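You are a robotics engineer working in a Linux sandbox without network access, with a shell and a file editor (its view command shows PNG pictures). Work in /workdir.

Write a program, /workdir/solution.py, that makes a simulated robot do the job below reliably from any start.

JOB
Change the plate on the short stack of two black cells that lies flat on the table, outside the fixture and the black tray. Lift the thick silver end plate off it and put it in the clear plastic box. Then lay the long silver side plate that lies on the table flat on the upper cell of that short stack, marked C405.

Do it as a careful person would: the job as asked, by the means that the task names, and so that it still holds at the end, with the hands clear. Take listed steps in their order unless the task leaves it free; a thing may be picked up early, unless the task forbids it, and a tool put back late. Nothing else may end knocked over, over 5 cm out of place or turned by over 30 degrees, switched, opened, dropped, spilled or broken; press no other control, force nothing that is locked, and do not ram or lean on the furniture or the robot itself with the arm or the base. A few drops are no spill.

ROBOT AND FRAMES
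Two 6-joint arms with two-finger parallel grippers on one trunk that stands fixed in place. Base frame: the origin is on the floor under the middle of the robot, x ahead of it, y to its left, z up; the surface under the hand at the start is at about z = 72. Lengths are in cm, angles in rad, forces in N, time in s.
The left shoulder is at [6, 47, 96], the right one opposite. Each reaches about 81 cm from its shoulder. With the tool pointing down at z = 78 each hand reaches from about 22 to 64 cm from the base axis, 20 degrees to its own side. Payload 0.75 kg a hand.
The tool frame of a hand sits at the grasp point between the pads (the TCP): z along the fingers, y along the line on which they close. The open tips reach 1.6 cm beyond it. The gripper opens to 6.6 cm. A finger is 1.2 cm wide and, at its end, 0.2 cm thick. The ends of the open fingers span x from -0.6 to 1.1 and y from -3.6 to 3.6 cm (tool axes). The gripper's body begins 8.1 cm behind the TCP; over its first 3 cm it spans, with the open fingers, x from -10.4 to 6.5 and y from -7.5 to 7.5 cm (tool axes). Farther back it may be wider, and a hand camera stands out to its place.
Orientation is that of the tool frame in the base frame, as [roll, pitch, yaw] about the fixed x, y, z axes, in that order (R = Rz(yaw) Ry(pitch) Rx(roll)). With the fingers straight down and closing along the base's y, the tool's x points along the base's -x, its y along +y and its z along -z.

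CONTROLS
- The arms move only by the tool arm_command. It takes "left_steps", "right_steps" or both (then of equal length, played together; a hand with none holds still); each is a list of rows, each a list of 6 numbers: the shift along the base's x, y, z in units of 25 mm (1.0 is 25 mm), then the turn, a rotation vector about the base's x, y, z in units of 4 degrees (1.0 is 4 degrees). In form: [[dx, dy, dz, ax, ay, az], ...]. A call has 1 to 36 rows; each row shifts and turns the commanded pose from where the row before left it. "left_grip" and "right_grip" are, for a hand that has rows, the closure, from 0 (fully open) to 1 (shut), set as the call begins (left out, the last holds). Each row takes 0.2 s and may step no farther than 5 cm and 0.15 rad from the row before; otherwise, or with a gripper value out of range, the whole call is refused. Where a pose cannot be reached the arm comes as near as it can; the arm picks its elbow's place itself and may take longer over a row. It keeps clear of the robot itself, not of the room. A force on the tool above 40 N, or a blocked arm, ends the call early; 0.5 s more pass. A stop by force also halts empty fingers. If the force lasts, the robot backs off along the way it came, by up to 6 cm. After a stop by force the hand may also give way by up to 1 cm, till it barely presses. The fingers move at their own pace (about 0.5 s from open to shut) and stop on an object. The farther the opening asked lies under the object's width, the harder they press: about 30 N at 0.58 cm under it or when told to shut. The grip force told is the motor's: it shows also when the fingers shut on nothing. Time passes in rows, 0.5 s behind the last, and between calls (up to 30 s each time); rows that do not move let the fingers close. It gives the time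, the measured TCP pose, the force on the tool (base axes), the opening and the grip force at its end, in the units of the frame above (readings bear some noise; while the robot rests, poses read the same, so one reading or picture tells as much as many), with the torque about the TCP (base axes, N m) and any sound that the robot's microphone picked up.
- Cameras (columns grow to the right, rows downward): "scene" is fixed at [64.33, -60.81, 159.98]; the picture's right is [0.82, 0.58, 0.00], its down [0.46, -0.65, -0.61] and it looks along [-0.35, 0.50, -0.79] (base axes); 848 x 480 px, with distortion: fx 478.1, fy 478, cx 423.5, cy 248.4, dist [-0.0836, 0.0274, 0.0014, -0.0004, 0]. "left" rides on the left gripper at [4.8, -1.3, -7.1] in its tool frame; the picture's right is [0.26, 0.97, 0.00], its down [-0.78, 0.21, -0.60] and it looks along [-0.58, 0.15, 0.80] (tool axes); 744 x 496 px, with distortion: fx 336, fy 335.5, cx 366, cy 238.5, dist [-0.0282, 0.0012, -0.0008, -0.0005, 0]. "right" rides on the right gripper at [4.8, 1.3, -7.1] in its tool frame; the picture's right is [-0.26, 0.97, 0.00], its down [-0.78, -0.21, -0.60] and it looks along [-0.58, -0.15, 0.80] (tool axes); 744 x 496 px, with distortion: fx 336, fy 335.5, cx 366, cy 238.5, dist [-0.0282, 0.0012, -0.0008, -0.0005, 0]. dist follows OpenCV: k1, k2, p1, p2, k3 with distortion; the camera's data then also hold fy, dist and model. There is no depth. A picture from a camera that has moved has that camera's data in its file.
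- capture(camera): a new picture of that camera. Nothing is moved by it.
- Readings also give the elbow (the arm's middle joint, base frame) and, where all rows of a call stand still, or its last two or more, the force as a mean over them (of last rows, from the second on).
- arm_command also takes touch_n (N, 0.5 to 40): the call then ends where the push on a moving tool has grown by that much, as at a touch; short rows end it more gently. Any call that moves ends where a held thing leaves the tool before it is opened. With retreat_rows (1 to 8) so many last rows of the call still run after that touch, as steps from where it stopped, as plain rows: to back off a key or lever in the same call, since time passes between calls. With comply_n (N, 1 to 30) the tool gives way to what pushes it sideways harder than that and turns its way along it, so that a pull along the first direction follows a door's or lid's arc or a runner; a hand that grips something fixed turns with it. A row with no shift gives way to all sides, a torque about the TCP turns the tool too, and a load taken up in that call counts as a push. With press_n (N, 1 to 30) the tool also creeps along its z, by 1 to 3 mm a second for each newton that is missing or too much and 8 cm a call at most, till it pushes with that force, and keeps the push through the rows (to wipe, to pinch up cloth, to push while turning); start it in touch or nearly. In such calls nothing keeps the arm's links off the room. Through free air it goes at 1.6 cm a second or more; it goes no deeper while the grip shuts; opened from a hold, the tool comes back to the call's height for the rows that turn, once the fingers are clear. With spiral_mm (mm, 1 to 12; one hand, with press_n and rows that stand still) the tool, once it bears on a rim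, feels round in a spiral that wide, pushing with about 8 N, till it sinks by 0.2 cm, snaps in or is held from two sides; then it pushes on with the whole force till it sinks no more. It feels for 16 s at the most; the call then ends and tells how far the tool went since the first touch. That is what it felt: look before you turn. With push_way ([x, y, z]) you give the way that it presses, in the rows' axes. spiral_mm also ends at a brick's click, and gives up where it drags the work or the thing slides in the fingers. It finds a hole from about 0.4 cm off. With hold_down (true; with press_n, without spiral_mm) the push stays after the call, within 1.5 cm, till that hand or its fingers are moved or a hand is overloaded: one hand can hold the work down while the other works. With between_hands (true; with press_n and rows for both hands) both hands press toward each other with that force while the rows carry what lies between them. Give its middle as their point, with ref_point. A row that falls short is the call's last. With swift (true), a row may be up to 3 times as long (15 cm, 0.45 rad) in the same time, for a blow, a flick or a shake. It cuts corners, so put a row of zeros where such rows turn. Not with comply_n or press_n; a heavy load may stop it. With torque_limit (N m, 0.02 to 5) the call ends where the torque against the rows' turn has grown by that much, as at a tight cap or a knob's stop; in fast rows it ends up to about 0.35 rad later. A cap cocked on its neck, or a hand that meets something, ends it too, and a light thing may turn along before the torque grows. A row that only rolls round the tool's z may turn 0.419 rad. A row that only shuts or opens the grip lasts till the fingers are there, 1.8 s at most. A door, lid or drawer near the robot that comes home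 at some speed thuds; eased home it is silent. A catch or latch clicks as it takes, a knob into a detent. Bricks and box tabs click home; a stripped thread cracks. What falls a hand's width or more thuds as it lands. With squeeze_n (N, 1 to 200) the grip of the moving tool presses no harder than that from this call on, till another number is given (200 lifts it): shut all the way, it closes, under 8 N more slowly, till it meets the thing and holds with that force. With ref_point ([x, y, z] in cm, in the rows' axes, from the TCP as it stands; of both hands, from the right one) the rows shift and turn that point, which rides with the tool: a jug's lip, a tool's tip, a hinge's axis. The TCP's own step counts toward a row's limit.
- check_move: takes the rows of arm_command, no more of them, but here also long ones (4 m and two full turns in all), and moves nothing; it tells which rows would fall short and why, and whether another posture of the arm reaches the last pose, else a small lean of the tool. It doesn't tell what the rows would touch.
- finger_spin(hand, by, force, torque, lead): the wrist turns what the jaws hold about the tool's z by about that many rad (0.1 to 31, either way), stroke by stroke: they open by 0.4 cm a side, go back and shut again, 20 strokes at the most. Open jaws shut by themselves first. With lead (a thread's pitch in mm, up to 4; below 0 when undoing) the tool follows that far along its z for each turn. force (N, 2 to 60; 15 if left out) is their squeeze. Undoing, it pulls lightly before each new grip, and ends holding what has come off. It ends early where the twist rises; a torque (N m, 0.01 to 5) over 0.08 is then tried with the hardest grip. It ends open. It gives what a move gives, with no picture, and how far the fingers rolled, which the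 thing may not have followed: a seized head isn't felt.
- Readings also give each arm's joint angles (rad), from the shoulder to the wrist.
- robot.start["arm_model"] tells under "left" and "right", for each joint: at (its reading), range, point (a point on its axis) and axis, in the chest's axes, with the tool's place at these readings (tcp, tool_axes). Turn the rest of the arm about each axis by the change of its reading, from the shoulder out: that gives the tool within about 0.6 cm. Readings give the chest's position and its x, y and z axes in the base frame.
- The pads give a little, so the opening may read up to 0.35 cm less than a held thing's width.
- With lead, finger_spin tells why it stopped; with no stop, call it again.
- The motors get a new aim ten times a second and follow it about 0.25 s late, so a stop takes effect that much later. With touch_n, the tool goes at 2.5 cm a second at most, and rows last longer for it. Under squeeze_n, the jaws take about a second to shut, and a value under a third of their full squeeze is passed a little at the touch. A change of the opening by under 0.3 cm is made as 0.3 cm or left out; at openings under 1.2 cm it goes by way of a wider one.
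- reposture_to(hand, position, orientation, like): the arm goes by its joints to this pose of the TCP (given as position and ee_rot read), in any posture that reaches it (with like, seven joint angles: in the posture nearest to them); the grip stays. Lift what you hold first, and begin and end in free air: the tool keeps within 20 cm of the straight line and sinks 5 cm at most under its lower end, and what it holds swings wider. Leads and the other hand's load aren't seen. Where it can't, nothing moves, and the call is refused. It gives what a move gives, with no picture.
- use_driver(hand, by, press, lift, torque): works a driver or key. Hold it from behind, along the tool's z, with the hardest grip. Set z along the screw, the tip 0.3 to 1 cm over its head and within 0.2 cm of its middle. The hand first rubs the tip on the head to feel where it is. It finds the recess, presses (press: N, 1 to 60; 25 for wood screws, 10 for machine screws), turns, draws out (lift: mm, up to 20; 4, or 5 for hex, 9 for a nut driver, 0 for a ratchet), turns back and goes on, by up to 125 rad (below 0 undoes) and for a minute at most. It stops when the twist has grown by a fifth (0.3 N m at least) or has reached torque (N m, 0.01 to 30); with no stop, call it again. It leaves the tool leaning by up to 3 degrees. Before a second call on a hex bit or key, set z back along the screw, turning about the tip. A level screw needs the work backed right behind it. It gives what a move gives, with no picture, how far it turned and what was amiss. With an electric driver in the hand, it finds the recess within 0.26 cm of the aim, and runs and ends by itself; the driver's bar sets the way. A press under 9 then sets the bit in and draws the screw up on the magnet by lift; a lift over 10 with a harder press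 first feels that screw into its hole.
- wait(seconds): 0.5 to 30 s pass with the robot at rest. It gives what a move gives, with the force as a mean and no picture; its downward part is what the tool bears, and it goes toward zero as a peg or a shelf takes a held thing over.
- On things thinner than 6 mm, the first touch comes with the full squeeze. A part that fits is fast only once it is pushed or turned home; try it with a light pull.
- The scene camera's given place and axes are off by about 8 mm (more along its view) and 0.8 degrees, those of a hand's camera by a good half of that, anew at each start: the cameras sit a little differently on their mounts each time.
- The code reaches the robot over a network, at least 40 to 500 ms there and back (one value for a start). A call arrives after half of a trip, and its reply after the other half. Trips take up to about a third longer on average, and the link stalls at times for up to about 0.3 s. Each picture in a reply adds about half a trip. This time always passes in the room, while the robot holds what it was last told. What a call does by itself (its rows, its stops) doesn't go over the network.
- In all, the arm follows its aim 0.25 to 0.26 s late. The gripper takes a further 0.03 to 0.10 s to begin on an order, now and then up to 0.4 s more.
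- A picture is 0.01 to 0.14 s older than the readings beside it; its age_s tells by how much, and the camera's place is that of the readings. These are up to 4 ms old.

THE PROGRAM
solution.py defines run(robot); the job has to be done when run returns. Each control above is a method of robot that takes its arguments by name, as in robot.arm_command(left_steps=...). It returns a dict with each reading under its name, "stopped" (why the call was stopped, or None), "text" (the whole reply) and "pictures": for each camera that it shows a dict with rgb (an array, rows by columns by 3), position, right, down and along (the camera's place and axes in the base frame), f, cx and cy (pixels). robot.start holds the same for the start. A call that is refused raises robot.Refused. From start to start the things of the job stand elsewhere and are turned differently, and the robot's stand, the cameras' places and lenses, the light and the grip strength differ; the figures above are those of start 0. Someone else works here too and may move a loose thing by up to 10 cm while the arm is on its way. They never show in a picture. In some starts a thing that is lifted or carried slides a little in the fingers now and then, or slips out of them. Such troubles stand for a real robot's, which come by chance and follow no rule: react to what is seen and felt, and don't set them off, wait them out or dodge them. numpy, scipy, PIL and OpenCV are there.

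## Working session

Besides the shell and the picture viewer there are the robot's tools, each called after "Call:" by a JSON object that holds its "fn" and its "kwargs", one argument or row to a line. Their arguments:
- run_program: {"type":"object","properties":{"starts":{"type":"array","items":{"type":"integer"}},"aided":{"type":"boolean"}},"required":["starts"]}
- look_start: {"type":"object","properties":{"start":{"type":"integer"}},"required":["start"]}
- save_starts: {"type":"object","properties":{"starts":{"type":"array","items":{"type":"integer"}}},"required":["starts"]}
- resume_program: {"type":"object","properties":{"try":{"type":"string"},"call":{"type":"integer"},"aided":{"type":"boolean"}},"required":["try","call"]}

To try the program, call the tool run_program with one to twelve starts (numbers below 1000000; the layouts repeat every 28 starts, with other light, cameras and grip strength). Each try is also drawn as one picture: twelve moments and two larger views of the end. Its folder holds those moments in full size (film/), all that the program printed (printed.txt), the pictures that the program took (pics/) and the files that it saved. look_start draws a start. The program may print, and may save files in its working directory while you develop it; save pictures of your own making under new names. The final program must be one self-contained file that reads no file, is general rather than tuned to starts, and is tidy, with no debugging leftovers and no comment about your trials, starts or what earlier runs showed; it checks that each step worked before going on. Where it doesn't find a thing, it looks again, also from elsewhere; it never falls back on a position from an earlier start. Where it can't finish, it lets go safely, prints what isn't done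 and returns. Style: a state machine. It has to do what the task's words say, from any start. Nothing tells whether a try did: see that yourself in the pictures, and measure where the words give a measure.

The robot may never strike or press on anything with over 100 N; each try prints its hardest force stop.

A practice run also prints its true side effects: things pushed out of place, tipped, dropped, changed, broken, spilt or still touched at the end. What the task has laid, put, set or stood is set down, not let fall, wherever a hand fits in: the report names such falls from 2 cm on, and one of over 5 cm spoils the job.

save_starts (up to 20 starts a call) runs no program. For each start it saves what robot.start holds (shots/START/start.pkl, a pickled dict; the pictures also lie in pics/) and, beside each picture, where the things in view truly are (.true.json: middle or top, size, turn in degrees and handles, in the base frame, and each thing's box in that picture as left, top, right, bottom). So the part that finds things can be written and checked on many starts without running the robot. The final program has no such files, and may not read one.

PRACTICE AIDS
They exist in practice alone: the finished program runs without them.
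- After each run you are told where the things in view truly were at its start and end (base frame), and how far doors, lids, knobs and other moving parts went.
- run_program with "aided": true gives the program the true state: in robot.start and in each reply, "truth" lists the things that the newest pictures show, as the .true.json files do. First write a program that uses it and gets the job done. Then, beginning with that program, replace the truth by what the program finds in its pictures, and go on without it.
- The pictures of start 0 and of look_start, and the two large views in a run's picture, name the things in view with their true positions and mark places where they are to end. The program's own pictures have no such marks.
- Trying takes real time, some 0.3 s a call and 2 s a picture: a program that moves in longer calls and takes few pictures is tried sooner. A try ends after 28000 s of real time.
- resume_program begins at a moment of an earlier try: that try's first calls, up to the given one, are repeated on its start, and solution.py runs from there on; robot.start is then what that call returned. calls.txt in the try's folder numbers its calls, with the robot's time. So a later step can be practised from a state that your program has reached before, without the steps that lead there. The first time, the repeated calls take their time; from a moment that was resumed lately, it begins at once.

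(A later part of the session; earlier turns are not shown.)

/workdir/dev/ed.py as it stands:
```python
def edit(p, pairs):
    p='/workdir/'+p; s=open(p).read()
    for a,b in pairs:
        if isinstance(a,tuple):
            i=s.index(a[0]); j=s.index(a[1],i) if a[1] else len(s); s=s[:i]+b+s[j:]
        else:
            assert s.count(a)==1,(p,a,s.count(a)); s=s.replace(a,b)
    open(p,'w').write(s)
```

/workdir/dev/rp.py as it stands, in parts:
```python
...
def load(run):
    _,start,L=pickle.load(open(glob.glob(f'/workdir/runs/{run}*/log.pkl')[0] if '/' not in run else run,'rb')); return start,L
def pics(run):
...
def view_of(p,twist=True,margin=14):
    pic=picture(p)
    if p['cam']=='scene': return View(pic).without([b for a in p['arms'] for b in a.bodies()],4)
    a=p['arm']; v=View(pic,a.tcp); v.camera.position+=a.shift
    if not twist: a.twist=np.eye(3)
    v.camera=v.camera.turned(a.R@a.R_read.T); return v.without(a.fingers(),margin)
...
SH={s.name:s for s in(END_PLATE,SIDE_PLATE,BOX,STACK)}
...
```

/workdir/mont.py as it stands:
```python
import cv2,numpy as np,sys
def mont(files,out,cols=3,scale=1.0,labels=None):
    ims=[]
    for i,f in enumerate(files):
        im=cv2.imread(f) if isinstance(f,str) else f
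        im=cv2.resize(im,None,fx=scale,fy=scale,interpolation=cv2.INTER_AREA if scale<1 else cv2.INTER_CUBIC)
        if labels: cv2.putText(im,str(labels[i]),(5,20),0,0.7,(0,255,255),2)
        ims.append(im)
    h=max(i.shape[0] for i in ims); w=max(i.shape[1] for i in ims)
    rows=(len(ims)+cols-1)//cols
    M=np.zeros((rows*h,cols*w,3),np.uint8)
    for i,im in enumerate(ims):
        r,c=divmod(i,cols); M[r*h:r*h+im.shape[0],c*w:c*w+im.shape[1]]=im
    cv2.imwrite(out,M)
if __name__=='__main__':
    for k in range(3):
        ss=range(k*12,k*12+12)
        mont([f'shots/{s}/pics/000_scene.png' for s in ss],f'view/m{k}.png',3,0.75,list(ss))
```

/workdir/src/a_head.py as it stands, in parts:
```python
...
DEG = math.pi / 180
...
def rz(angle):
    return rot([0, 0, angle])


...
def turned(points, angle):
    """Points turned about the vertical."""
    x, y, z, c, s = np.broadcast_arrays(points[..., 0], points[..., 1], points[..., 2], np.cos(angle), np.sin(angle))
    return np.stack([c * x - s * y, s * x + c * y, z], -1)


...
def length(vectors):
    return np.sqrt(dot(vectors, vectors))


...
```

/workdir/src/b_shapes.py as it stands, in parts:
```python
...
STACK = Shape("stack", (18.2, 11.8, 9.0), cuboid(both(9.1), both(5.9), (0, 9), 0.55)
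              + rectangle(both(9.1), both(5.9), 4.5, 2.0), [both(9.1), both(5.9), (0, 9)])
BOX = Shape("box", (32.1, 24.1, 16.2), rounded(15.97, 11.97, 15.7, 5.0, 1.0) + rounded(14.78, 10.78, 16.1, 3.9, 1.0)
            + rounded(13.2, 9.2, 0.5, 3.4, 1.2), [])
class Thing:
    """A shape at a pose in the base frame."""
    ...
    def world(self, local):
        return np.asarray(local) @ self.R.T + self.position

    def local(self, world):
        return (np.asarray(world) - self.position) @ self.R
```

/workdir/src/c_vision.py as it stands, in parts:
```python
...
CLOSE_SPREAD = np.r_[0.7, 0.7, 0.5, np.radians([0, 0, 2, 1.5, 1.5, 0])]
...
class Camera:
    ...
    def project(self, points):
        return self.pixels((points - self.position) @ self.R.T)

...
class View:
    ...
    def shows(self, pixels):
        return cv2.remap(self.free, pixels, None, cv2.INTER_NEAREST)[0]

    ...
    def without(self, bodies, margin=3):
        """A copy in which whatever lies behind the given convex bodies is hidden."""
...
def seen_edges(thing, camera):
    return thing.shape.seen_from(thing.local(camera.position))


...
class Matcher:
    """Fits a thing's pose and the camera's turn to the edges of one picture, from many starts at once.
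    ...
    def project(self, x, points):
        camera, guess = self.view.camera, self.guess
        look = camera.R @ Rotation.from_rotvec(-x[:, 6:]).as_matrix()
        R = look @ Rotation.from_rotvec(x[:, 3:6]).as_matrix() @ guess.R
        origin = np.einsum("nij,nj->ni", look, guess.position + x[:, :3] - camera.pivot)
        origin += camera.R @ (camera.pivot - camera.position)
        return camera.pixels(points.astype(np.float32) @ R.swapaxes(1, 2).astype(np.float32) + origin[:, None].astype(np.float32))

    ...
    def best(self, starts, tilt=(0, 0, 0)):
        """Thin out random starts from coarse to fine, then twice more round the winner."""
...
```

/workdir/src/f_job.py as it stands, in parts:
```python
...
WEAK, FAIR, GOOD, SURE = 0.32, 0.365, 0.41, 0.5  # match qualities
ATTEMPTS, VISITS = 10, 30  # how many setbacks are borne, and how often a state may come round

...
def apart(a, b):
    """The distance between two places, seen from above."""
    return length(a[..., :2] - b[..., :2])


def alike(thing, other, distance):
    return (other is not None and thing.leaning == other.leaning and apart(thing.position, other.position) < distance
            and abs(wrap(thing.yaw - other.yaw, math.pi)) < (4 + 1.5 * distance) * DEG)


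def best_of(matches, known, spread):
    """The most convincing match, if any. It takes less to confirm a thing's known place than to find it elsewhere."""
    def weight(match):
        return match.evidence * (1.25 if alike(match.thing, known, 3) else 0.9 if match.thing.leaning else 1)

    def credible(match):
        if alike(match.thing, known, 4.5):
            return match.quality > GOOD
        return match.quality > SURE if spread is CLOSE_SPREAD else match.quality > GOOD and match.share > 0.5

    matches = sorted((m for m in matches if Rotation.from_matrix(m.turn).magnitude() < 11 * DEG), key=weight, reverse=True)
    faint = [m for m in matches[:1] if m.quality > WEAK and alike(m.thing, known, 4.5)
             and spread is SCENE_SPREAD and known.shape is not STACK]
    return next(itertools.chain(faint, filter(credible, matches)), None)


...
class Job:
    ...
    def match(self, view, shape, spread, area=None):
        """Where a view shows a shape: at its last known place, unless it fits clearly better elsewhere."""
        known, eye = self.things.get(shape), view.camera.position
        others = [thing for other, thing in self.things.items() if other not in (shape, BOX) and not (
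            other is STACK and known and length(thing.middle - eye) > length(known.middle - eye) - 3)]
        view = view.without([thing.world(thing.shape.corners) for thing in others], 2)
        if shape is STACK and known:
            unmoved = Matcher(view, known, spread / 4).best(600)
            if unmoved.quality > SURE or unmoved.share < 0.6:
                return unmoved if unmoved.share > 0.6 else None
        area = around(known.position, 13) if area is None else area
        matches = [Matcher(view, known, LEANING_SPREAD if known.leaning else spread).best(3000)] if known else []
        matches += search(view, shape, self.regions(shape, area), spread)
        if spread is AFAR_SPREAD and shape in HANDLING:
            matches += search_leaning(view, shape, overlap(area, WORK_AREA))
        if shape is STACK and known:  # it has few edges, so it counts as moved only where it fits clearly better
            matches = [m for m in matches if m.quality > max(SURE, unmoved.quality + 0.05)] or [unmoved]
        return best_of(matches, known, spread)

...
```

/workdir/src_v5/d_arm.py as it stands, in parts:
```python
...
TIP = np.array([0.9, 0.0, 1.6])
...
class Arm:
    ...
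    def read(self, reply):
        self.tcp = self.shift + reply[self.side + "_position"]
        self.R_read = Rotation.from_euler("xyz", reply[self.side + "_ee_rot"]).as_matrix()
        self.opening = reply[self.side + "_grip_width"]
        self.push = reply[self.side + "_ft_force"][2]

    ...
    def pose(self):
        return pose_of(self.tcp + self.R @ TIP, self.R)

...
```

View /workdir/tmp_a.png

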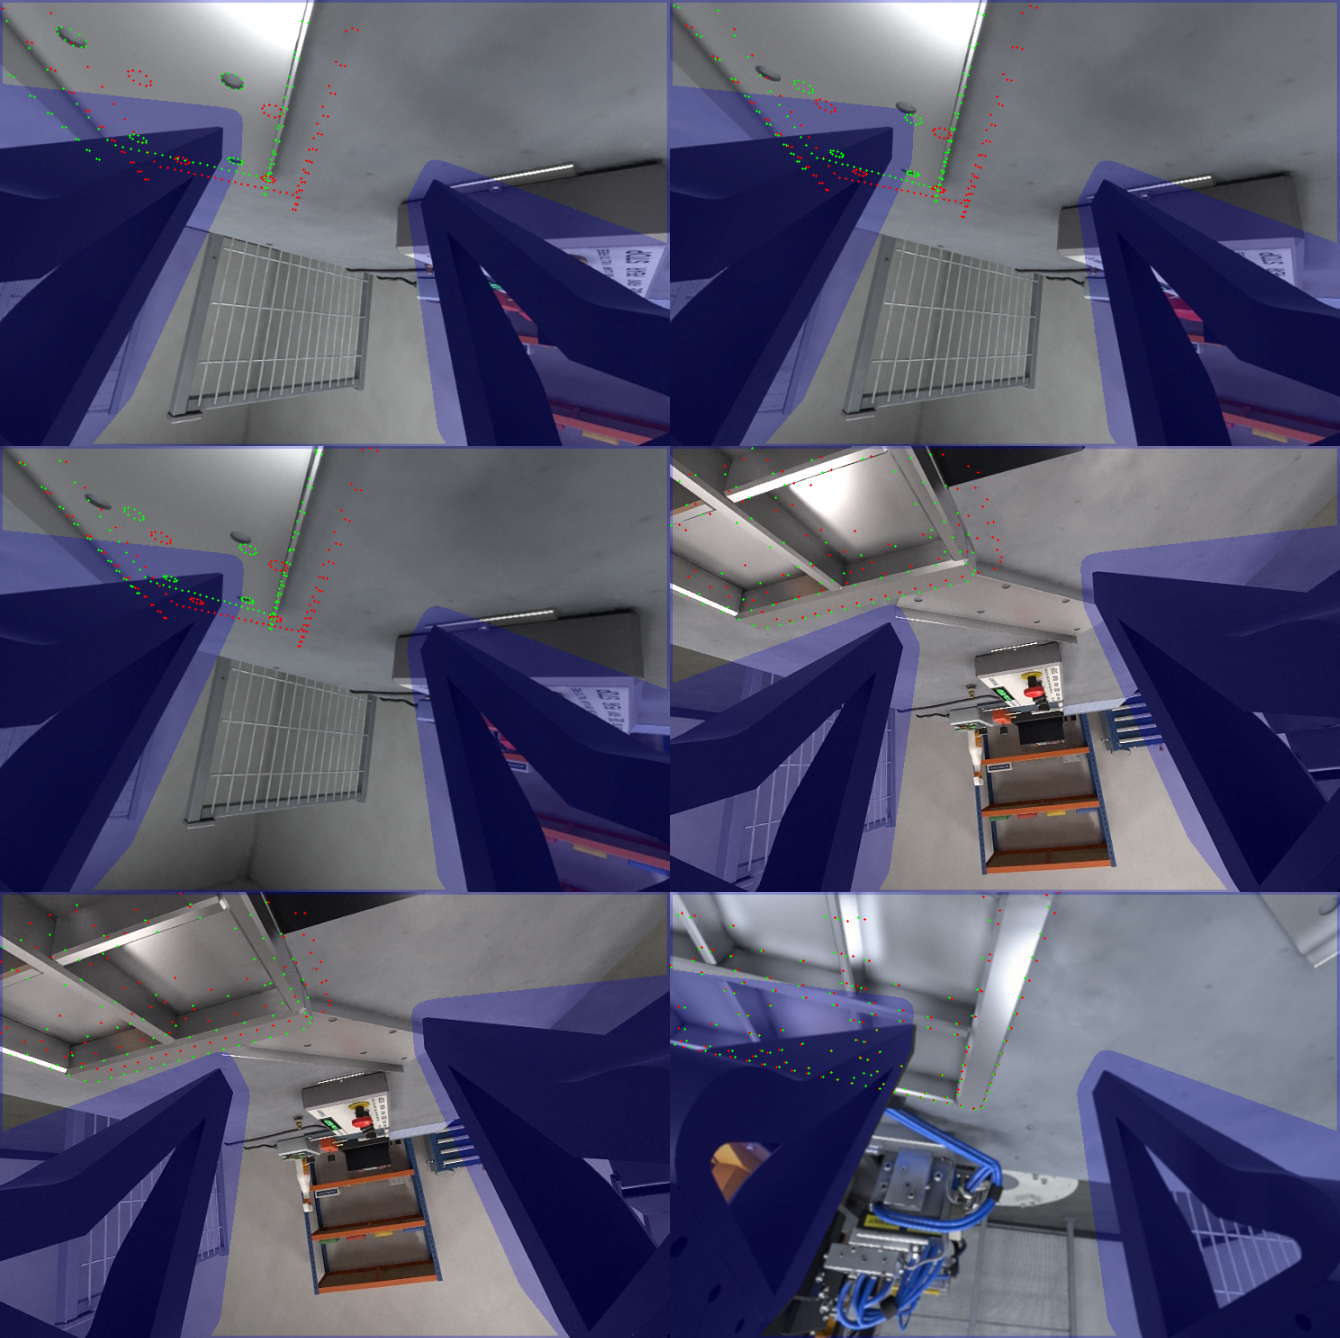

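```bash
cd /workdir; cat > dev/c1.py <<'EOF'
exec(open('/workdir/dev/rp.py').read())
import os
C='/tmp/close.pkl'
D=pickle.load(open(C,'rb')) if os.path.exists(C) else {}
def objective(mt,m):
    x=np.r_[m.thing.position-mt.guess.position,cv2.Rodrigues(m.thing.R@mt.guess.R.T)[0].ravel(),cv2.Rodrigues(m.turn)[0].ravel()]
    return x
part=int(sys.argv[1]); out={}
for k,d in enumerate(sorted(glob.glob('/workdir/runs/0[23]*_*'))):
    run=os.path.basename(d)
    if run<'029' or k%2!=part or not os.path.exists(d+'/log.pkl') or run=='029_start12': continue
    for p in pics(run):
        if p['state']!='hover': continue
        sh=SH[p['shape']]; kk=p['things'][sh.name]; known=Thing(sh,kk[0],rz(kk[1])); v=view_of(p)
        off=p['things']['stack'][0]-p['T'][STACK].position
        if length((known.position-p['T'][sh].position-off)[:2])>2.2: continue
        R={}
        for name,spread,n in (('std',CLOSE_SPREAD,3000),('wide',CLOSE_SPREAD*1.5,3000),('wide2',CLOSE_SPREAD*1.5,8000),('ref',CLOSE_SPREAD*1.5,30000)):
            mt=Matcher(v,known,spread); t0=time.process_time(); m=mt.best(n)
            cam=v.camera.turned(m.turn); P,_=seen_edges(m.thing,cam); real=v.shows(cam.project(m.thing.world(P)).astype(np.float32)[None]).mean()
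            a=p['arm']; tips=m.thing.local(a.tcp+m.turn@a.R@TIP)
            R[name]=(m.quality,real,tips,objective(mt,m),time.process_time()-t0)
        out[run,p['n']]=(sh.name,R,p['arm'].pose[4]/DEG)
pickle.dump(out,open(f'/tmp/close{part}.pkl','wb'))
EOF
(python3 dev/c1.py 0 & python3 dev/c1.py 1; wait); cat > /tmp/t.py <<'EOF'
import pickle,numpy as np
np.set_printoptions(suppress=True,precision=2,linewidth=200)
D={**pickle.load(open('/tmp/close0.pkl','rb')),**pickle.load(open('/tmp/close1.pkl','rb'))}
for sh in ('end plate','side plate'):
    E={k:v for k,v in D.items() if v[0]==sh}
    print(sh,len(E),'ref q pct',np.percentile([v[1]['ref'][0] for v in E.values()],[0,5,25,50]),'real share',np.percentile([v[1]['ref'][1] for v in E.values()],[0,5,25,50]))
    print(' ref x sd',np.std([v[1]['ref'][3]*np.r_[1,1,1,[57.3]*6] for v in E.values()],0))
    for n in ('std','wide','wide2'):
        e=np.array([np.linalg.norm(v[1][n][2]-v[1]['ref'][2]) for v in E.values()])
        print(' ',n,'>0.5:',(e>0.5).sum(),'>1:',(e>1).sum(),'t %.1f'%np.mean([v[1][n][4] for v in E.values()]))
    for k,v in E.items():
        R=v[1]
        if np.linalg.norm(R['std'][2]-R['ref'][2])>0.7 or R['ref'][0]<0.43: print('   ',k,'lean %.0f'%v[2],' '.join('%s q%.2f d%s'%(n,R[n][0],R[n][2]-R['ref'][2]) for n in ('std','wide2')),'ref q%.2f s%.2f'%R['ref'][:2])
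EOF
python3 /tmp/t.py
```

```text
end plate 75 ref q pct [0.4  0.43 0.52 0.55] real share [0.29 0.34 0.37 0.49]
 ref x sd [0.38 0.29 0.35 0.   0.   0.72 0.74 1.11 0.  ]
  std >0.5: 2 >1: 1 t 0.5
  wide >0.5: 3 >1: 2 t 0.5
  wide2 >0.5: 1 >1: 1 t 1.3
    ('031_start37', 9) lean 20 std q0.39 d[ 0.17 -0.1  -0.11] wide2 q0.42 d[-0.    0.02 -0.01] ref q0.42 s0.30
    ('029_start13', 6) lean 40 std q0.40 d[-0.06  0.02  0.01] wide2 q0.40 d[-0.06  0.01 -0.01] ref q0.40 s0.34
    ('030_start22', 14) lean 35 std q0.53 d[ 1.31 -0.07 -0.92] wide2 q0.53 d[ 1.04 -0.07 -0.91] ref q0.51 s0.57
    ('031_start28', 4) lean 40 std q0.41 d[ 0. -0. -0.] wide2 q0.41 d[-0.    0.01 -0.  ] ref q0.41 s0.34
    ('031_start28', 15) lean 10 std q0.42 d[ 0. -0.  0.] wide2 q0.42 d[0. 0. 0.] ref q0.42 s0.33
side plate 69 ref q pct [0.32 0.41 0.54 0.57] real share [0.27 0.31 0.35 0.37]
 ref x sd [0.68 0.81 0.39 0.   0.   1.85 1.41 1.16 0.  ]
  std >0.5: 1 >1: 1 t 0.6
  wide >0.5: 8 >1: 5 t 0.6
  wide2 >0.5: 1 >1: 0 t 1.4
    ('030_start23', 33) lean 35 std q0.32 d[ 0.   -0.   -0.01] wide2 q0.32 d[0.15 0.07 0.13] ref q0.32 s0.36
    ('031_start39', 17) lean 35 std q0.39 d[-0.02 -0.01  0.03] wide2 q0.39 d[-0.04 -0.    0.01] ref q0.39 s0.27
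    ('031_start39', 21) lean 35 std q0.41 d[-0.03 -0.   -0.  ] wide2 q0.41 d[-0.02 -0.   -0.02] ref q0.41 s0.35
    ('031_start39', 25) lean 35 std q0.39 d[-0.   -0.    0.03] wide2 q0.38 d[ 0.01  0.   -0.01] ref q0.39 s0.27
    ('031_start39', 29) lean 40 std q0.41 d[-0.02  0.02 -0.05] wide2 q0.41 d[ 0.05  0.02 -0.12] ref q0.41 s0.38
    ('031_start39', 30) lean 40 std q0.39 d[ 2.7  -0.    0.17] wide2 q0.43 d[ 0.02 -0.02  0.03] ref q0.43 s0.43
```

```bash
cd /workdir; cat > /tmp/e1.py <<'EOF'
exec(open('/workdir/dev/ed.py').read())
edit('src/f_job.py',[
("ATTEMPTS, VISITS = 10, 30","ATTEMPTS, VISITS = 14, 40"),
("""    return (other is not None and thing.leaning == other.leaning and apart(thing.position, other.position) < distance
""","""    return (other is not None and thing.leaning == other.leaning and apart(thing.position, other.position) < distance
            and abs(thing.position[2] - other.position[2]) < 5.5
"""),
("            return match.quality > GOOD\n        return match.quality > SURE if spread is CLOSE_SPREAD else","            return match.quality > (FAIR if close else GOOD)\n        return match.quality > SURE if close else"),
("    matches = sorted((m for m in matches if Rot","    close = spread is CLOSE_SPREAD\n    matches = sorted((m for m in matches if Rot"),
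(("        others = [thing for other, thing","        if shape is STACK and known:\n            unmoved"),
"""        for other in self.things.values():
            behind = known and length(other.middle - eye) > length(known.middle - eye) - 3
            if other.shape not in (shape, BOX) and not (behind and (other.shape is STACK or spread is CLOSE_SPREAD)):
                view = view.without([other.world(other.shape.corners)], 2)
"""),
])
EOF
python3 /tmp/e1.py && ./build.sh
```

```text
1511 solution.py
```

Call:
{"fn": "run_program", "kwargs": {
  "starts": [40,41,42,43,44,45,46,47,48,49,50,51],
  "aided": true
}}

```text
start 40: the program ran to its end; ended at 722 s after 334 calls; force stops 0; side effects: none; picture: runs/032_start40/film.png
truly, at the start (base frame, cm): end plate middle [54.8, -3.0, 82.0], turned -90.0 degrees; reject box middle [34.9, -30.7, 80.1], turned -180.0 degrees; side plate middle [57.8, 30.0, 72.8], turned -159.0 degrees; battery cell middle [53.0, -2.8, 78.7], turned 0.0 degrees; battery cell middle [53.0, -2.8, 74.2], turned 0.0 degrees
truly, at the end (base frame, cm): end plate middle [35.0, -30.9, 73.4], turned 2.0 degrees; reject box middle [34.9, -30.7, 80.1], turned -180.0 degrees; side plate middle [53.3, -3.3, 81.8], turned -4.0 degrees; battery cell middle [53.0, -2.8, 78.7], turned 0.0 degrees
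truly, parts that move: tall yellow clamp slides from 0 (shut) to 20 (open) mm: 0 at the start, 0 to 0 on the way, 0 at the end; short yellow clamp slides from 0 (shut) to 20 (open) mm: 0 at the start, 0 to 0 on the way, 0 at the end; near black pusher slides from 0 (shut) to 20 (open) mm: 0 at the start, 0 to 0 on the way, 0 at the end; red stop button slides from 0 (shut) to 8 (open) mm: 0 at the start, 0 to 0 on the way, 0 at the end; rear clamp switch turns from 0 (shut) to 90 (open) degrees: 0 at the start, 0 to 0 on the way, 0 at the end; front clamp switch turns from 0 (shut) to 90 (open) degrees: 0 at the start, 0 to 0 on the way, 0 at the end; side clamp switch turns from 0 (shut) to 90 (open) degrees: 0 at the start, 0 to 0 on the way, 0 at the end; blue reset button slides from 0 (shut) to 4 (open) mm: -0 at the start, -0 to -0 on the way, -0 at the end
 end plate isn't under the hand.
   STOP 120 stopped in row 5 (right hand): the held thing left the tool; the commanded pose is now the
Setback: the part slipped out of the fingers.
   STOP 225 stopped in row 5 (left hand): the held thing left the tool; the commanded pose is now the 
Setback: the part slipped out of the fingers.
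   STOP 258 stopped in row 6 (left hand): the held thing left the tool; the commanded pose is now the 
Setback: the part slipped out of the fingers.
   STOP 286 stopped in row 3 (left hand): the held thing left the tool; the commanded pose is now the 
Setback: the part slipped out of the fingers.
Done: the end plate is in the box and the side plate lies on the stack.
calls 334 pics 64 t 722.1 cpu 197 legs 10

start 41: the program ran to its end; ended at 403 s after 167 calls; force stops 0; side effects: none; picture: runs/032_start41/film.png
truly, at the start (base frame, cm): end plate middle [59.8, -8.0, 82.0], turned -90.0 degrees; reject box middle [43.0, -30.0, 80.1], turned 0.0 degrees; side plate middle [57.7, 19.5, 72.8], turned 91.0 degrees; battery cell middle [58.0, -7.8, 78.7], turned 0.0 degrees; battery cell middle [58.0, -7.8, 74.2], turned 0.0 degrees
truly, at the end (base frame, cm): end plate middle [43.4, -30.0, 73.4], turned 180.0 degrees; reject box middle [43.0, -30.0, 80.1], turned 0.0 degrees; side plate middle [58.1, -7.0, 81.8], turned 160.0 degrees; battery cell middle [58.0, -7.8, 78.7], turned 0.0 degrees
truly, parts that move: tall yellow clamp slides from 0 (shut) to 20 (open) mm: 0 at the start, 0 to 0 on the way, 0 at the end; short yellow clamp slides from 0 (shut) to 20 (open) mm: 0 at the start, 0 to 0 on the way, 0 at the end; near black pusher slides from 0 (shut) to 20 (open) mm: 0 at the start, 0 to 0 on the way, 0 at the end; red stop button slides from 0 (shut) to 8 (open) mm: 0 at the start, 0 to 0 on the way, 0 at the end; rear clamp switch turns from 0 (shut) to 90 (open) degrees: 0 at the start, 0 to 0 on the way, 0 at the end; front clamp switch turns from 0 (shut) to 90 (open) degrees: 0 at the start, 0 to 0 on the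 way, 0 at the end; side clamp switch turns from 0 (shut) to 90 (open) degrees: 0 at the start, 0 to 0 on the way, 0 at the end
   STOP 123 stopped in row 7 (right hand): the held thing left the tool; the commanded pose is now the
Setback: the part slipped out of the fingers.
Done: the end plate is in the box and the side plate lies on the stack.
calls 167 pics 29 t 402.8 cpu 76 legs 5

start 42: the program ran to its end; ended at 234 s after 106 calls; force stops 0; side effects: none; picture: runs/032_start42/film.png
truly, at the start (base frame, cm): end plate middle [49.8, -3.0, 82.0], turned -90.0 degrees; reject box middle [34.0, -30.2, 80.1], turned 1.0 degrees; side plate middle [33.4, 19.2, 72.8], turned 50.0 degrees; battery cell middle [48.0, -2.8, 78.7], turned 0.0 degrees; battery cell middle [48.0, -2.8, 74.2], turned 0.0 degrees
truly, at the end (base frame, cm): end plate middle [36.0, -28.8, 73.4], turned -175.0 degrees; reject box middle [34.0, -30.2, 80.1], turned 1.0 degrees; side plate middle [48.8, -3.8, 81.8], turned 180.0 degrees; battery cell middle [48.0, -2.8, 78.7], turned 0.0 degrees
truly, parts that move: red stop button slides from 0 (shut) to 8 (open) mm: 0 at the start, 0 to 0 on the way, 0 at the end; rear clamp switch turns from 0 (shut) to 90 (open) degrees: 0 at the start, 0 to 0 on the way, 0 at the end; front clamp switch turns from 0 (shut) to 90 (open) degrees: 0 at the start, 0 to 0 on the way, 0 at the end; side clamp switch turns from 0 (shut) to 90 (open) degrees: 0 at the start, 0 to 0 on the way, 0 at the end; blue reset button slides from 0 (shut) to 4 (open) mm: -0 at the start, -0 to -0 on the way, -0 at the end; console power switch turns from 0 (shut) to 90 (open) degrees: 90 at the start, 90 to 90 on the way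, 90 at the end; tall yellow clamp slides from 0 (shut) to 20 (open) mm: 0 at the start, 0 to 0 on the way, 0 at the end; short yellow clamp slides from 0 (shut) to 20 (open) mm: 0 at the start, 0 to 0 on the way, 0 at the end
Setback: the side plate isn't under the hand.
Done: the end plate is in the box and the side plate lies on the stack.
calls 106 pics 20 t 233.4 cpu 62 legs 2

start 43: the program ran to its end; ended at 239 s after 113 calls; force stops 0; side effects: none; picture: runs/032_start43/film.png
truly, at the start (base frame, cm): end plate middle [54.8, -3.0, 82.0], turned -90.0 degrees; reject box middle [38.0, -25.0, 80.1], turned 0.0 degrees; side plate middle [42.7, 20.7, 72.8], turned -73.0 degrees; battery cell middle [53.0, -2.8, 78.7], turned 0.0 degrees; battery cell middle [53.0, -2.8, 74.2], turned 0.0 degrees
truly, at the end (base frame, cm): end plate middle [38.0, -25.1, 73.4], turned 5.0 degrees; reject box middle [38.0, -25.0, 80.1], turned 0.0 degrees; side plate middle [52.4, -3.6, 81.8], turned -1.0 degrees; battery cell middle [53.0, -2.8, 78.7], turned 0.0 degrees
truly, parts that move: red stop button slides from 0 (shut) to 8 (open) mm: 0 at the start, 0 to 0 on the way, 0 at the end; console power switch turns from 0 (shut) to 90 (open) degrees: 90 at the start, 90 to 90 on the way, 90 at the end; rear clamp switch turns from 0 (shut) to 90 (open) degrees: 0 at the start, 0 to 0 on the way, 0 at the end; front clamp switch turns from 0 (shut) to 90 (open) degrees: 0 at the start, 0 to 0 on the way, 0 at the end; side clamp switch turns from 0 (shut) to 90 (open) degrees: 0 at the start, 0 to 0 on the way, 0 at the end; tall yellow clamp slides from 0 (shut) to 20 (open) mm: 0 at the start, 0 to 0 on the way, 0 at the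 end; short yellow clamp slides from 0 (shut) to 20 (open) mm: 0 at the start, 0 to 0 on the way, 0 at the end; near black pusher slides from 0 (shut) to 20 (open) mm: 0 at the start, 0 to 0 on the way, 0 at the end
Done: the end plate is in the box and the side plate lies on the stack.
calls 113 pics 20 t 238.9 cpu 49 legs 3

start 44: the program ran to its end; ended at 351 s after 150 calls; force stops 0; side effects: none; picture: runs/032_start44/film.png
truly, at the start (base frame, cm): end plate middle [59.8, -3.0, 82.0], turned -90.0 degrees; reject box middle [43.0, -25.0, 80.1], turned 0.0 degrees; side plate middle [42.5, 28.3, 72.8], turned 91.0 degrees; battery cell middle [58.0, -2.8, 78.7], turned 0.0 degrees
truly, at the end (base frame, cm): end plate middle [43.9, -26.3, 73.4], turned -179.0 degrees; reject box middle [43.0, -25.0, 80.1], turned 0.0 degrees; side plate middle [57.7, -2.6, 81.8], turned -9.0 degrees; battery cell middle [58.0, -2.8, 78.7], turned 0.0 degrees
truly, parts that move: tall yellow clamp slides from 0 (shut) to 20 (open) mm: 0 at the start, 0 to 0 on the way, 0 at the end; red stop button slides from 0 (shut) to 8 (open) mm: 0 at the start, 0 to 0 on the way, 0 at the end; short yellow clamp slides from 0 (shut) to 20 (open) mm: 0 at the start, 0 to 0 on the way, 0 at the end; near black pusher slides from 0 (shut) to 20 (open) mm: 0 at the start, 0 to 0 on the way, 0 at the end; rear clamp switch turns from 0 (shut) to 90 (open) degrees: 0 at the start, 0 to 0 on the way, 0 at the end; front clamp switch turns from 0 (shut) to 90 (open) degrees: 0 at the start, 0 to 0 on the way, 0 at the end; side clamp switch turns from 0 (shut) to 90 (open) degrees: 0 at the start, 0 to 0 on the way, 0 at the end
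Done: the end plate is in the box and the side plate lies on the stack.
calls 150 pics 29 t 350.5 cpu 75 legs 4

start 45: the program ran to its end; ended at 314 s after 131 calls; force stops 1, the hardest at 40 N; side effects: none; picture: runs/032_start45/film.png
truly, at the start (base frame, cm): end plate middle [54.8, -3.0, 82.0], turned -90.0 degrees; reject box middle [40.1, -29.0, 80.1], turned 4.0 degrees; side plate middle [57.9, 21.2, 72.8], turned 87.0 degrees; battery cell middle [53.0, -2.8, 78.7], turned 0.0 degrees; battery cell middle [53.0, -2.8, 74.2], turned 0.0 degrees
truly, at the end (base frame, cm): end plate middle [35.8, -23.4, 73.4], turned -172.0 degrees; reject box middle [33.0, -24.7, 80.1], turned 10.0 degrees; side plate middle [53.0, -2.5, 81.8], turned 173.0 degrees; battery cell middle [53.0, -2.8, 78.7], turned 0.0 degrees
truly, parts that move: red stop button slides from 0 (shut) to 8 (open) mm: 0 at the start, 0 to 0 on the way, 0 at the end; rear clamp switch turns from 0 (shut) to 90 (open) degrees: 0 at the start, 0 to 0 on the way, 0 at the end; front clamp switch turns from 0 (shut) to 90 (open) degrees: 0 at the start, 0 to 0 on the way, 0 at the end; side clamp switch turns from 0 (shut) to 90 (open) degrees: 0 at the start, 0 to 0 on the way, 0 at the end; tall yellow clamp slides from 0 (shut) to 20 (open) mm: 0 at the start, 0 to 0 on the way, 0 at the end; short yellow clamp slides from 0 (shut) to 20 (open) mm: 0 at the start, 0 to 0 on the way, 0 at the end; near black pusher slides from 0 (shut) to 20 (open) mm: 0 at the start, 0 to 0 on the way, 0 at the end
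   STOP 33 stopped in row 10 (right hand): the force on the tool passed its limit at 40 N (the readin
Done: the end plate is in the box and the side plate lies on the stack.
calls 131 pics 22 t 312.7 cpu 62 legs 3

start 46: the program ran to its end; ended at 511 s after 242 calls; force stops 0; side effects: side plate was dropped, not set down; side plate was let fall 6 cm into its place; picture: runs/032_start46/film.png
truly, at the start (base frame, cm): end plate middle [54.8, -3.0, 82.0], turned -90.0 degrees; reject box middle [38.0, -25.0, 80.1], turned 0.0 degrees; side plate middle [38.5, 20.2, 72.8], turned -111.0 degrees; battery cell middle [53.0, -2.8, 78.7], turned 0.0 degrees; battery cell middle [53.0, -2.8, 74.2], turned 0.0 degrees
truly, at the end (base frame, cm): end plate middle [38.1, -26.0, 73.4], turned 0.0 degrees; reject box middle [38.0, -25.0, 80.1], turned 0.0 degrees; side plate middle [53.2, -2.9, 81.8], turned -5.0 degrees; battery cell middle [53.0, -2.8, 78.7], turned 0.0 degrees
truly, parts that move: red stop button slides from 0 (shut) to 8 (open) mm: 0 at the start, 0 to 0 on the way, 0 at the end; rear clamp switch turns from 0 (shut) to 90 (open) degrees: 0 at the start, 0 to 0 on the way, 0 at the end; front clamp switch turns from 0 (shut) to 90 (open) degrees: 0 at the start, 0 to 0 on the way, 0 at the end; side clamp switch turns from 0 (shut) to 90 (open) degrees: 0 at the start, 0 to 0 on the way, 0 at the end; console power switch turns from 0 (shut) to 90 (open) degrees: 90 at the start, 90 to 90 on the way, 90 at the end; tall yellow clamp slides from 0 (shut) to 20 (open) mm: 0 at the start, 0 to 0 on the way, 0 at the end; short yellow clamp slides from 0 (shut) to 20 (open) mm: 0 at the start, 0 to 0 on the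 way, 0 at the end; near black pusher slides from 0 (shut) to 20 (open) mm: 0 at the start, 0 to 0 on the way, 0 at the end
e met something on the way down.
   STOP 117 stopped in row 4 (left hand): the held thing left the tool; the commanded pose is now the 
Setback: the part slipped out of the fingers.
   STOP 142 stopped in row 7 (left hand): the held thing left the tool; the commanded pose is now the 
Setback: the part slipped out of the fingers.
   STOP 167 stopped in row 5 (left hand): the held thing left the tool; the commanded pose is now the 
Setback: the part slipped out of the fingers.
   STOP 199 stopped in row 9 (left hand): the held thing left the tool; the commanded pose is now the 
Setback: the part slipped out of the fingers.
Done: the end plate is in the box and the side plate lies on the stack.
calls 242 pics 45 t 510.3 cpu 120 legs 8

start 47: the program ran to its end; ended at 319 s after 145 calls; force stops 0; side effects: none; picture: runs/032_start47/film.png
truly, at the start (base frame, cm): end plate middle [59.8, 2.0, 82.0], turned -90.0 degrees; reject box middle [43.0, -20.0, 80.1], turned 0.0 degrees; side plate middle [60.7, 26.6, 72.8], turned 179.0 degrees; battery cell middle [58.0, 2.2, 78.7], turned 0.0 degrees
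truly, at the end (base frame, cm): end plate middle [41.8, -20.0, 73.4], turned -179.0 degrees; reject box middle [43.0, -20.0, 80.1], turned 0.0 degrees; side plate middle [57.3, 2.6, 81.8], turned 176.0 degrees; battery cell middle [58.0, 2.2, 78.7], turned 0.0 degrees
truly, parts that move: red stop button slides from 0 (shut) to 8 (open) mm: 0 at the start, 0 to 0 on the way, 0 at the end; tall yellow clamp slides from 0 (shut) to 20 (open) mm: 0 at the start, 0 to 0 on the way, 0 at the end; short yellow clamp slides from 0 (shut) to 20 (open) mm: 0 at the start, 0 to 0 on the way, 0 at the end; near black pusher slides from 0 (shut) to 20 (open) mm: 0 at the start, 0 to 0 on the way, 0 at the end; rear clamp switch turns from 0 (shut) to 90 (open) degrees: 0 at the start, 0 to 0 on the way, 0 at the end; front clamp switch turns from 0 (shut) to 90 (open) degrees: 0 at the start, 0 to 0 on the way, 0 at the end; side clamp switch turns from 0 (shut) to 90 (open) degrees: 0 at the start, 0 to 0 on the way, 0 at the end; blue reset button slides from 0 (shut) to 4 (open) mm: -0 at the start, -0 to -0 on the way, -0 at the end
Done: the end plate is in the box and the side plate lies on the stack.
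calls 145 pics 24 t 319.0 cpu 66 legs 4

start 48: the program ran to its end; ended at 308 s after 146 calls; force stops 0; side effects: none; picture: runs/032_start48/film.png
truly, at the start (base frame, cm): end plate middle [54.8, -3.0, 82.0], turned -90.0 degrees; reject box middle [43.5, -25.9, 80.1], turned -1.0 degrees; side plate middle [46.6, 32.0, 72.8], turned -27.0 degrees; battery cell middle [53.0, -2.8, 78.7], turned 0.0 degrees; battery cell middle [53.0, -2.8, 74.2], turned 0.0 degrees
truly, at the end (base frame, cm): end plate middle [43.0, -26.4, 73.4], turned -178.0 degrees; reject box middle [43.5, -25.9, 80.1], turned -1.0 degrees; side plate middle [53.0, -2.8, 81.8], turned 176.0 degrees; battery cell middle [53.0, -2.8, 78.7], turned 0.0 degrees
truly, parts that move: tall yellow clamp slides from 0 (shut) to 20 (open) mm: 0 at the start, 0 to 0 on the way, 0 at the end; short yellow clamp slides from 0 (shut) to 20 (open) mm: 0 at the start, 0 to 0 on the way, 0 at the end; red stop button slides from 0 (shut) to 8 (open) mm: 0 at the start, 0 to 0 on the way, 0 at the end; near black pusher slides from 0 (shut) to 20 (open) mm: 0 at the start, 0 to 0 on the way, 0 at the end; rear clamp switch turns from 0 (shut) to 90 (open) degrees: 0 at the start, 0 to 0 on the way, 0 at the end; front clamp switch turns from 0 (shut) to 90 (open) degrees: 0 at the start, 0 to 0 on the way, 0 at the end; side clamp switch turns from 0 (shut) to 90 (open) degrees: 0 at the start, 0 to 0 on the way, 0 at the end; blue reset button slides from 0 (shut) to 4 (open) mm: -0 at the start, -0 to -0 on the way, -0 at the end
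Setback: the side plate isn't under the hand.
Done: the end plate is in the box and the side plate lies on the stack.
calls 146 pics 28 t 308.1 cpu 70 legs 4

start 49: the program ran to its end; ended at 228 s after 88 calls; force stops 0; side effects: none; picture: runs/032_start49/film.png
truly, at the start (base frame, cm): end plate middle [54.7, -8.0, 82.0], turned -90.0 degrees; reject box middle [38.0, -30.0, 80.1], turned 0.0 degrees; side plate middle [34.8, 23.2, 72.8], turned 7.0 degrees; battery cell middle [53.0, -7.8, 78.7], turned 0.0 degrees; battery cell middle [53.0, -7.8, 74.2], turned 0.0 degrees
truly, at the end (base frame, cm): end plate middle [38.0, -30.4, 73.4], turned 179.0 degrees; reject box middle [38.0, -30.0, 80.1], turned 0.0 degrees; side plate middle [53.2, -7.6, 81.8], turned 167.0 degrees; battery cell middle [53.0, -7.8, 78.7], turned 0.0 degrees
truly, parts that move: red stop button slides from 0 (shut) to 8 (open) mm: 0 at the start, 0 to 0 on the way, 0 at the end; side clamp switch turns from 0 (shut) to 90 (open) degrees: 0 at the start, 0 to 0 on the way, 0 at the end; blue reset button slides from 0 (shut) to 4 (open) mm: -0 at the start, -0 to -0 on the way, -0 at the end; console power switch turns from 0 (shut) to 90 (open) degrees: 90 at the start, 90 to 90 on the way, 90 at the end; rear clamp switch turns from 0 (shut) to 90 (open) degrees: 0 at the start, 0 to 0 on the way, 0 at the end; front clamp switch turns from 0 (shut) to 90 (open) degrees: 0 at the start, 0 to 0 on the way, 0 at the end; tall yellow clamp slides from 0 (shut) to 20 (open) mm: 0 at the start, 0 to 0 on the way, 0 at the end; short yellow clamp slides from 0 (shut) to 20 (open) mm: 0 at the start, 0 to 0 on the way, 0 at the end
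Done: the end plate is in the box and the side plate lies on the stack.
calls 88 pics 14 t 227.7 cpu 35 legs 2

start 50: the program ran to its end; ended at 326 s after 151 calls; force stops 0; side effects: none; picture: runs/032_start50/film.png
truly, at the start (base frame, cm): end plate middle [59.7, -8.0, 82.0], turned -90.0 degrees; reject box middle [42.4, -33.6, 80.1], turned -4.0 degrees; side plate middle [65.7, 16.3, 72.8], turned -1.0 degrees; battery cell middle [58.0, -7.8, 78.7], turned 0.0 degrees; battery cell middle [58.0, -7.8, 74.2], turned 0.0 degrees
truly, at the end (base frame, cm): end plate middle [42.6, -33.8, 73.4], turned 176.0 degrees; reject box middle [42.4, -33.6, 80.1], turned -4.0 degrees; side plate middle [58.1, -7.6, 81.8], turned 174.0 degrees; battery cell middle [58.0, -7.8, 78.7], turned 0.0 degrees
truly, parts that move: tall yellow clamp slides from 0 (shut) to 20 (open) mm: 0 at the start, 0 to 0 on the way, 0 at the end; short yellow clamp slides from 0 (shut) to 20 (open) mm: 0 at the start, 0 to 0 on the way, 0 at the end; near black pusher slides from 0 (shut) to 20 (open) mm: 0 at the start, 0 to 0 on the way, 0 at the end; red stop button slides from 0 (shut) to 8 (open) mm: 0 at the start, 0 to 0 on the way, 0 at the end; rear clamp switch turns from 0 (shut) to 90 (open) degrees: 0 at the start, 0 to 0 on the way, 0 at the end; front clamp switch turns from 0 (shut) to 90 (open) degrees: 0 at the start, 0 to 0 on the way, 0 at the end; side clamp switch turns from 0 (shut) to 90 (open) degrees: 0 at the start, 0 to 0 on the way, 0 at the end; blue reset button slides from 0 (shut) to 4 (open) mm: -0 at the start, -0 to -0 on the way, -0 at the end
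Setback: the side plate isn't under the hand.
Done: the end plate is in the box and the side plate lies on the stack.
calls 151 pics 29 t 325.7 cpu 78 legs 4

start 51: the program ran to its end; ended at 371 s after 183 calls; force stops 0; side effects: none; picture: runs/032_start51/film.png
truly, at the start (base frame, cm): end plate middle [54.8, -8.0, 82.0], turned -90.0 degrees; reject box middle [34.9, -35.0, 80.1], turned 177.0 degrees; side plate middle [35.9, 17.1, 72.8], turned -174.0 degrees; battery cell middle [53.0, -7.8, 78.7], turned 0.0 degrees; battery cell middle [53.0, -7.8, 74.2], turned 0.0 degrees
truly, at the end (base frame, cm): end plate middle [35.4, -34.8, 73.4], turned 179.0 degrees; reject box middle [34.9, -35.0, 80.1], turned 177.0 degrees; side plate middle [53.1, -7.9, 81.8], turned 180.0 degrees; battery cell middle [53.0, -7.8, 78.7], turned 0.0 degrees
truly, parts that move: red stop button slides from 0 (shut) to 8 (open) mm: 0 at the start, 0 to 0 on the way, 0 at the end; rear clamp switch turns from 0 (shut) to 90 (open) degrees: 0 at the start, 0 to 0 on the way, 0 at the end; console power switch turns from 0 (shut) to 90 (open) degrees: 90 at the start, 90 to 90 on the way, 90 at the end; front clamp switch turns from 0 (shut) to 90 (open) degrees: 0 at the start, 0 to 0 on the way, 0 at the end; side clamp switch turns from 0 (shut) to 90 (open) degrees: 0 at the start, 0 to 0 on the way, 0 at the end; blue reset button slides from 0 (shut) to 4 (open) mm: -0 at the start, -0 to -0 on the way, -0 at the end; tall yellow clamp slides from 0 (shut) to 20 (open) mm: 0 at the start, 0 to 0 on the way, 0 at the end; short yellow clamp slides from 0 (shut) to 20 (open) mm: 0 at the start, 0 to 0 on the way, 0 at the end
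   STOP 51 stopped in row 14 (right hand): the held thing left the tool; the commanded pose is now th
Setback: the part slipped out of the fingers.
Setback: the side plate isn't under the hand.
Done: the end plate is in the box and the side plate lies on the stack.
calls 183 pics 34 t 370.6 cpu 90 legs 5
```

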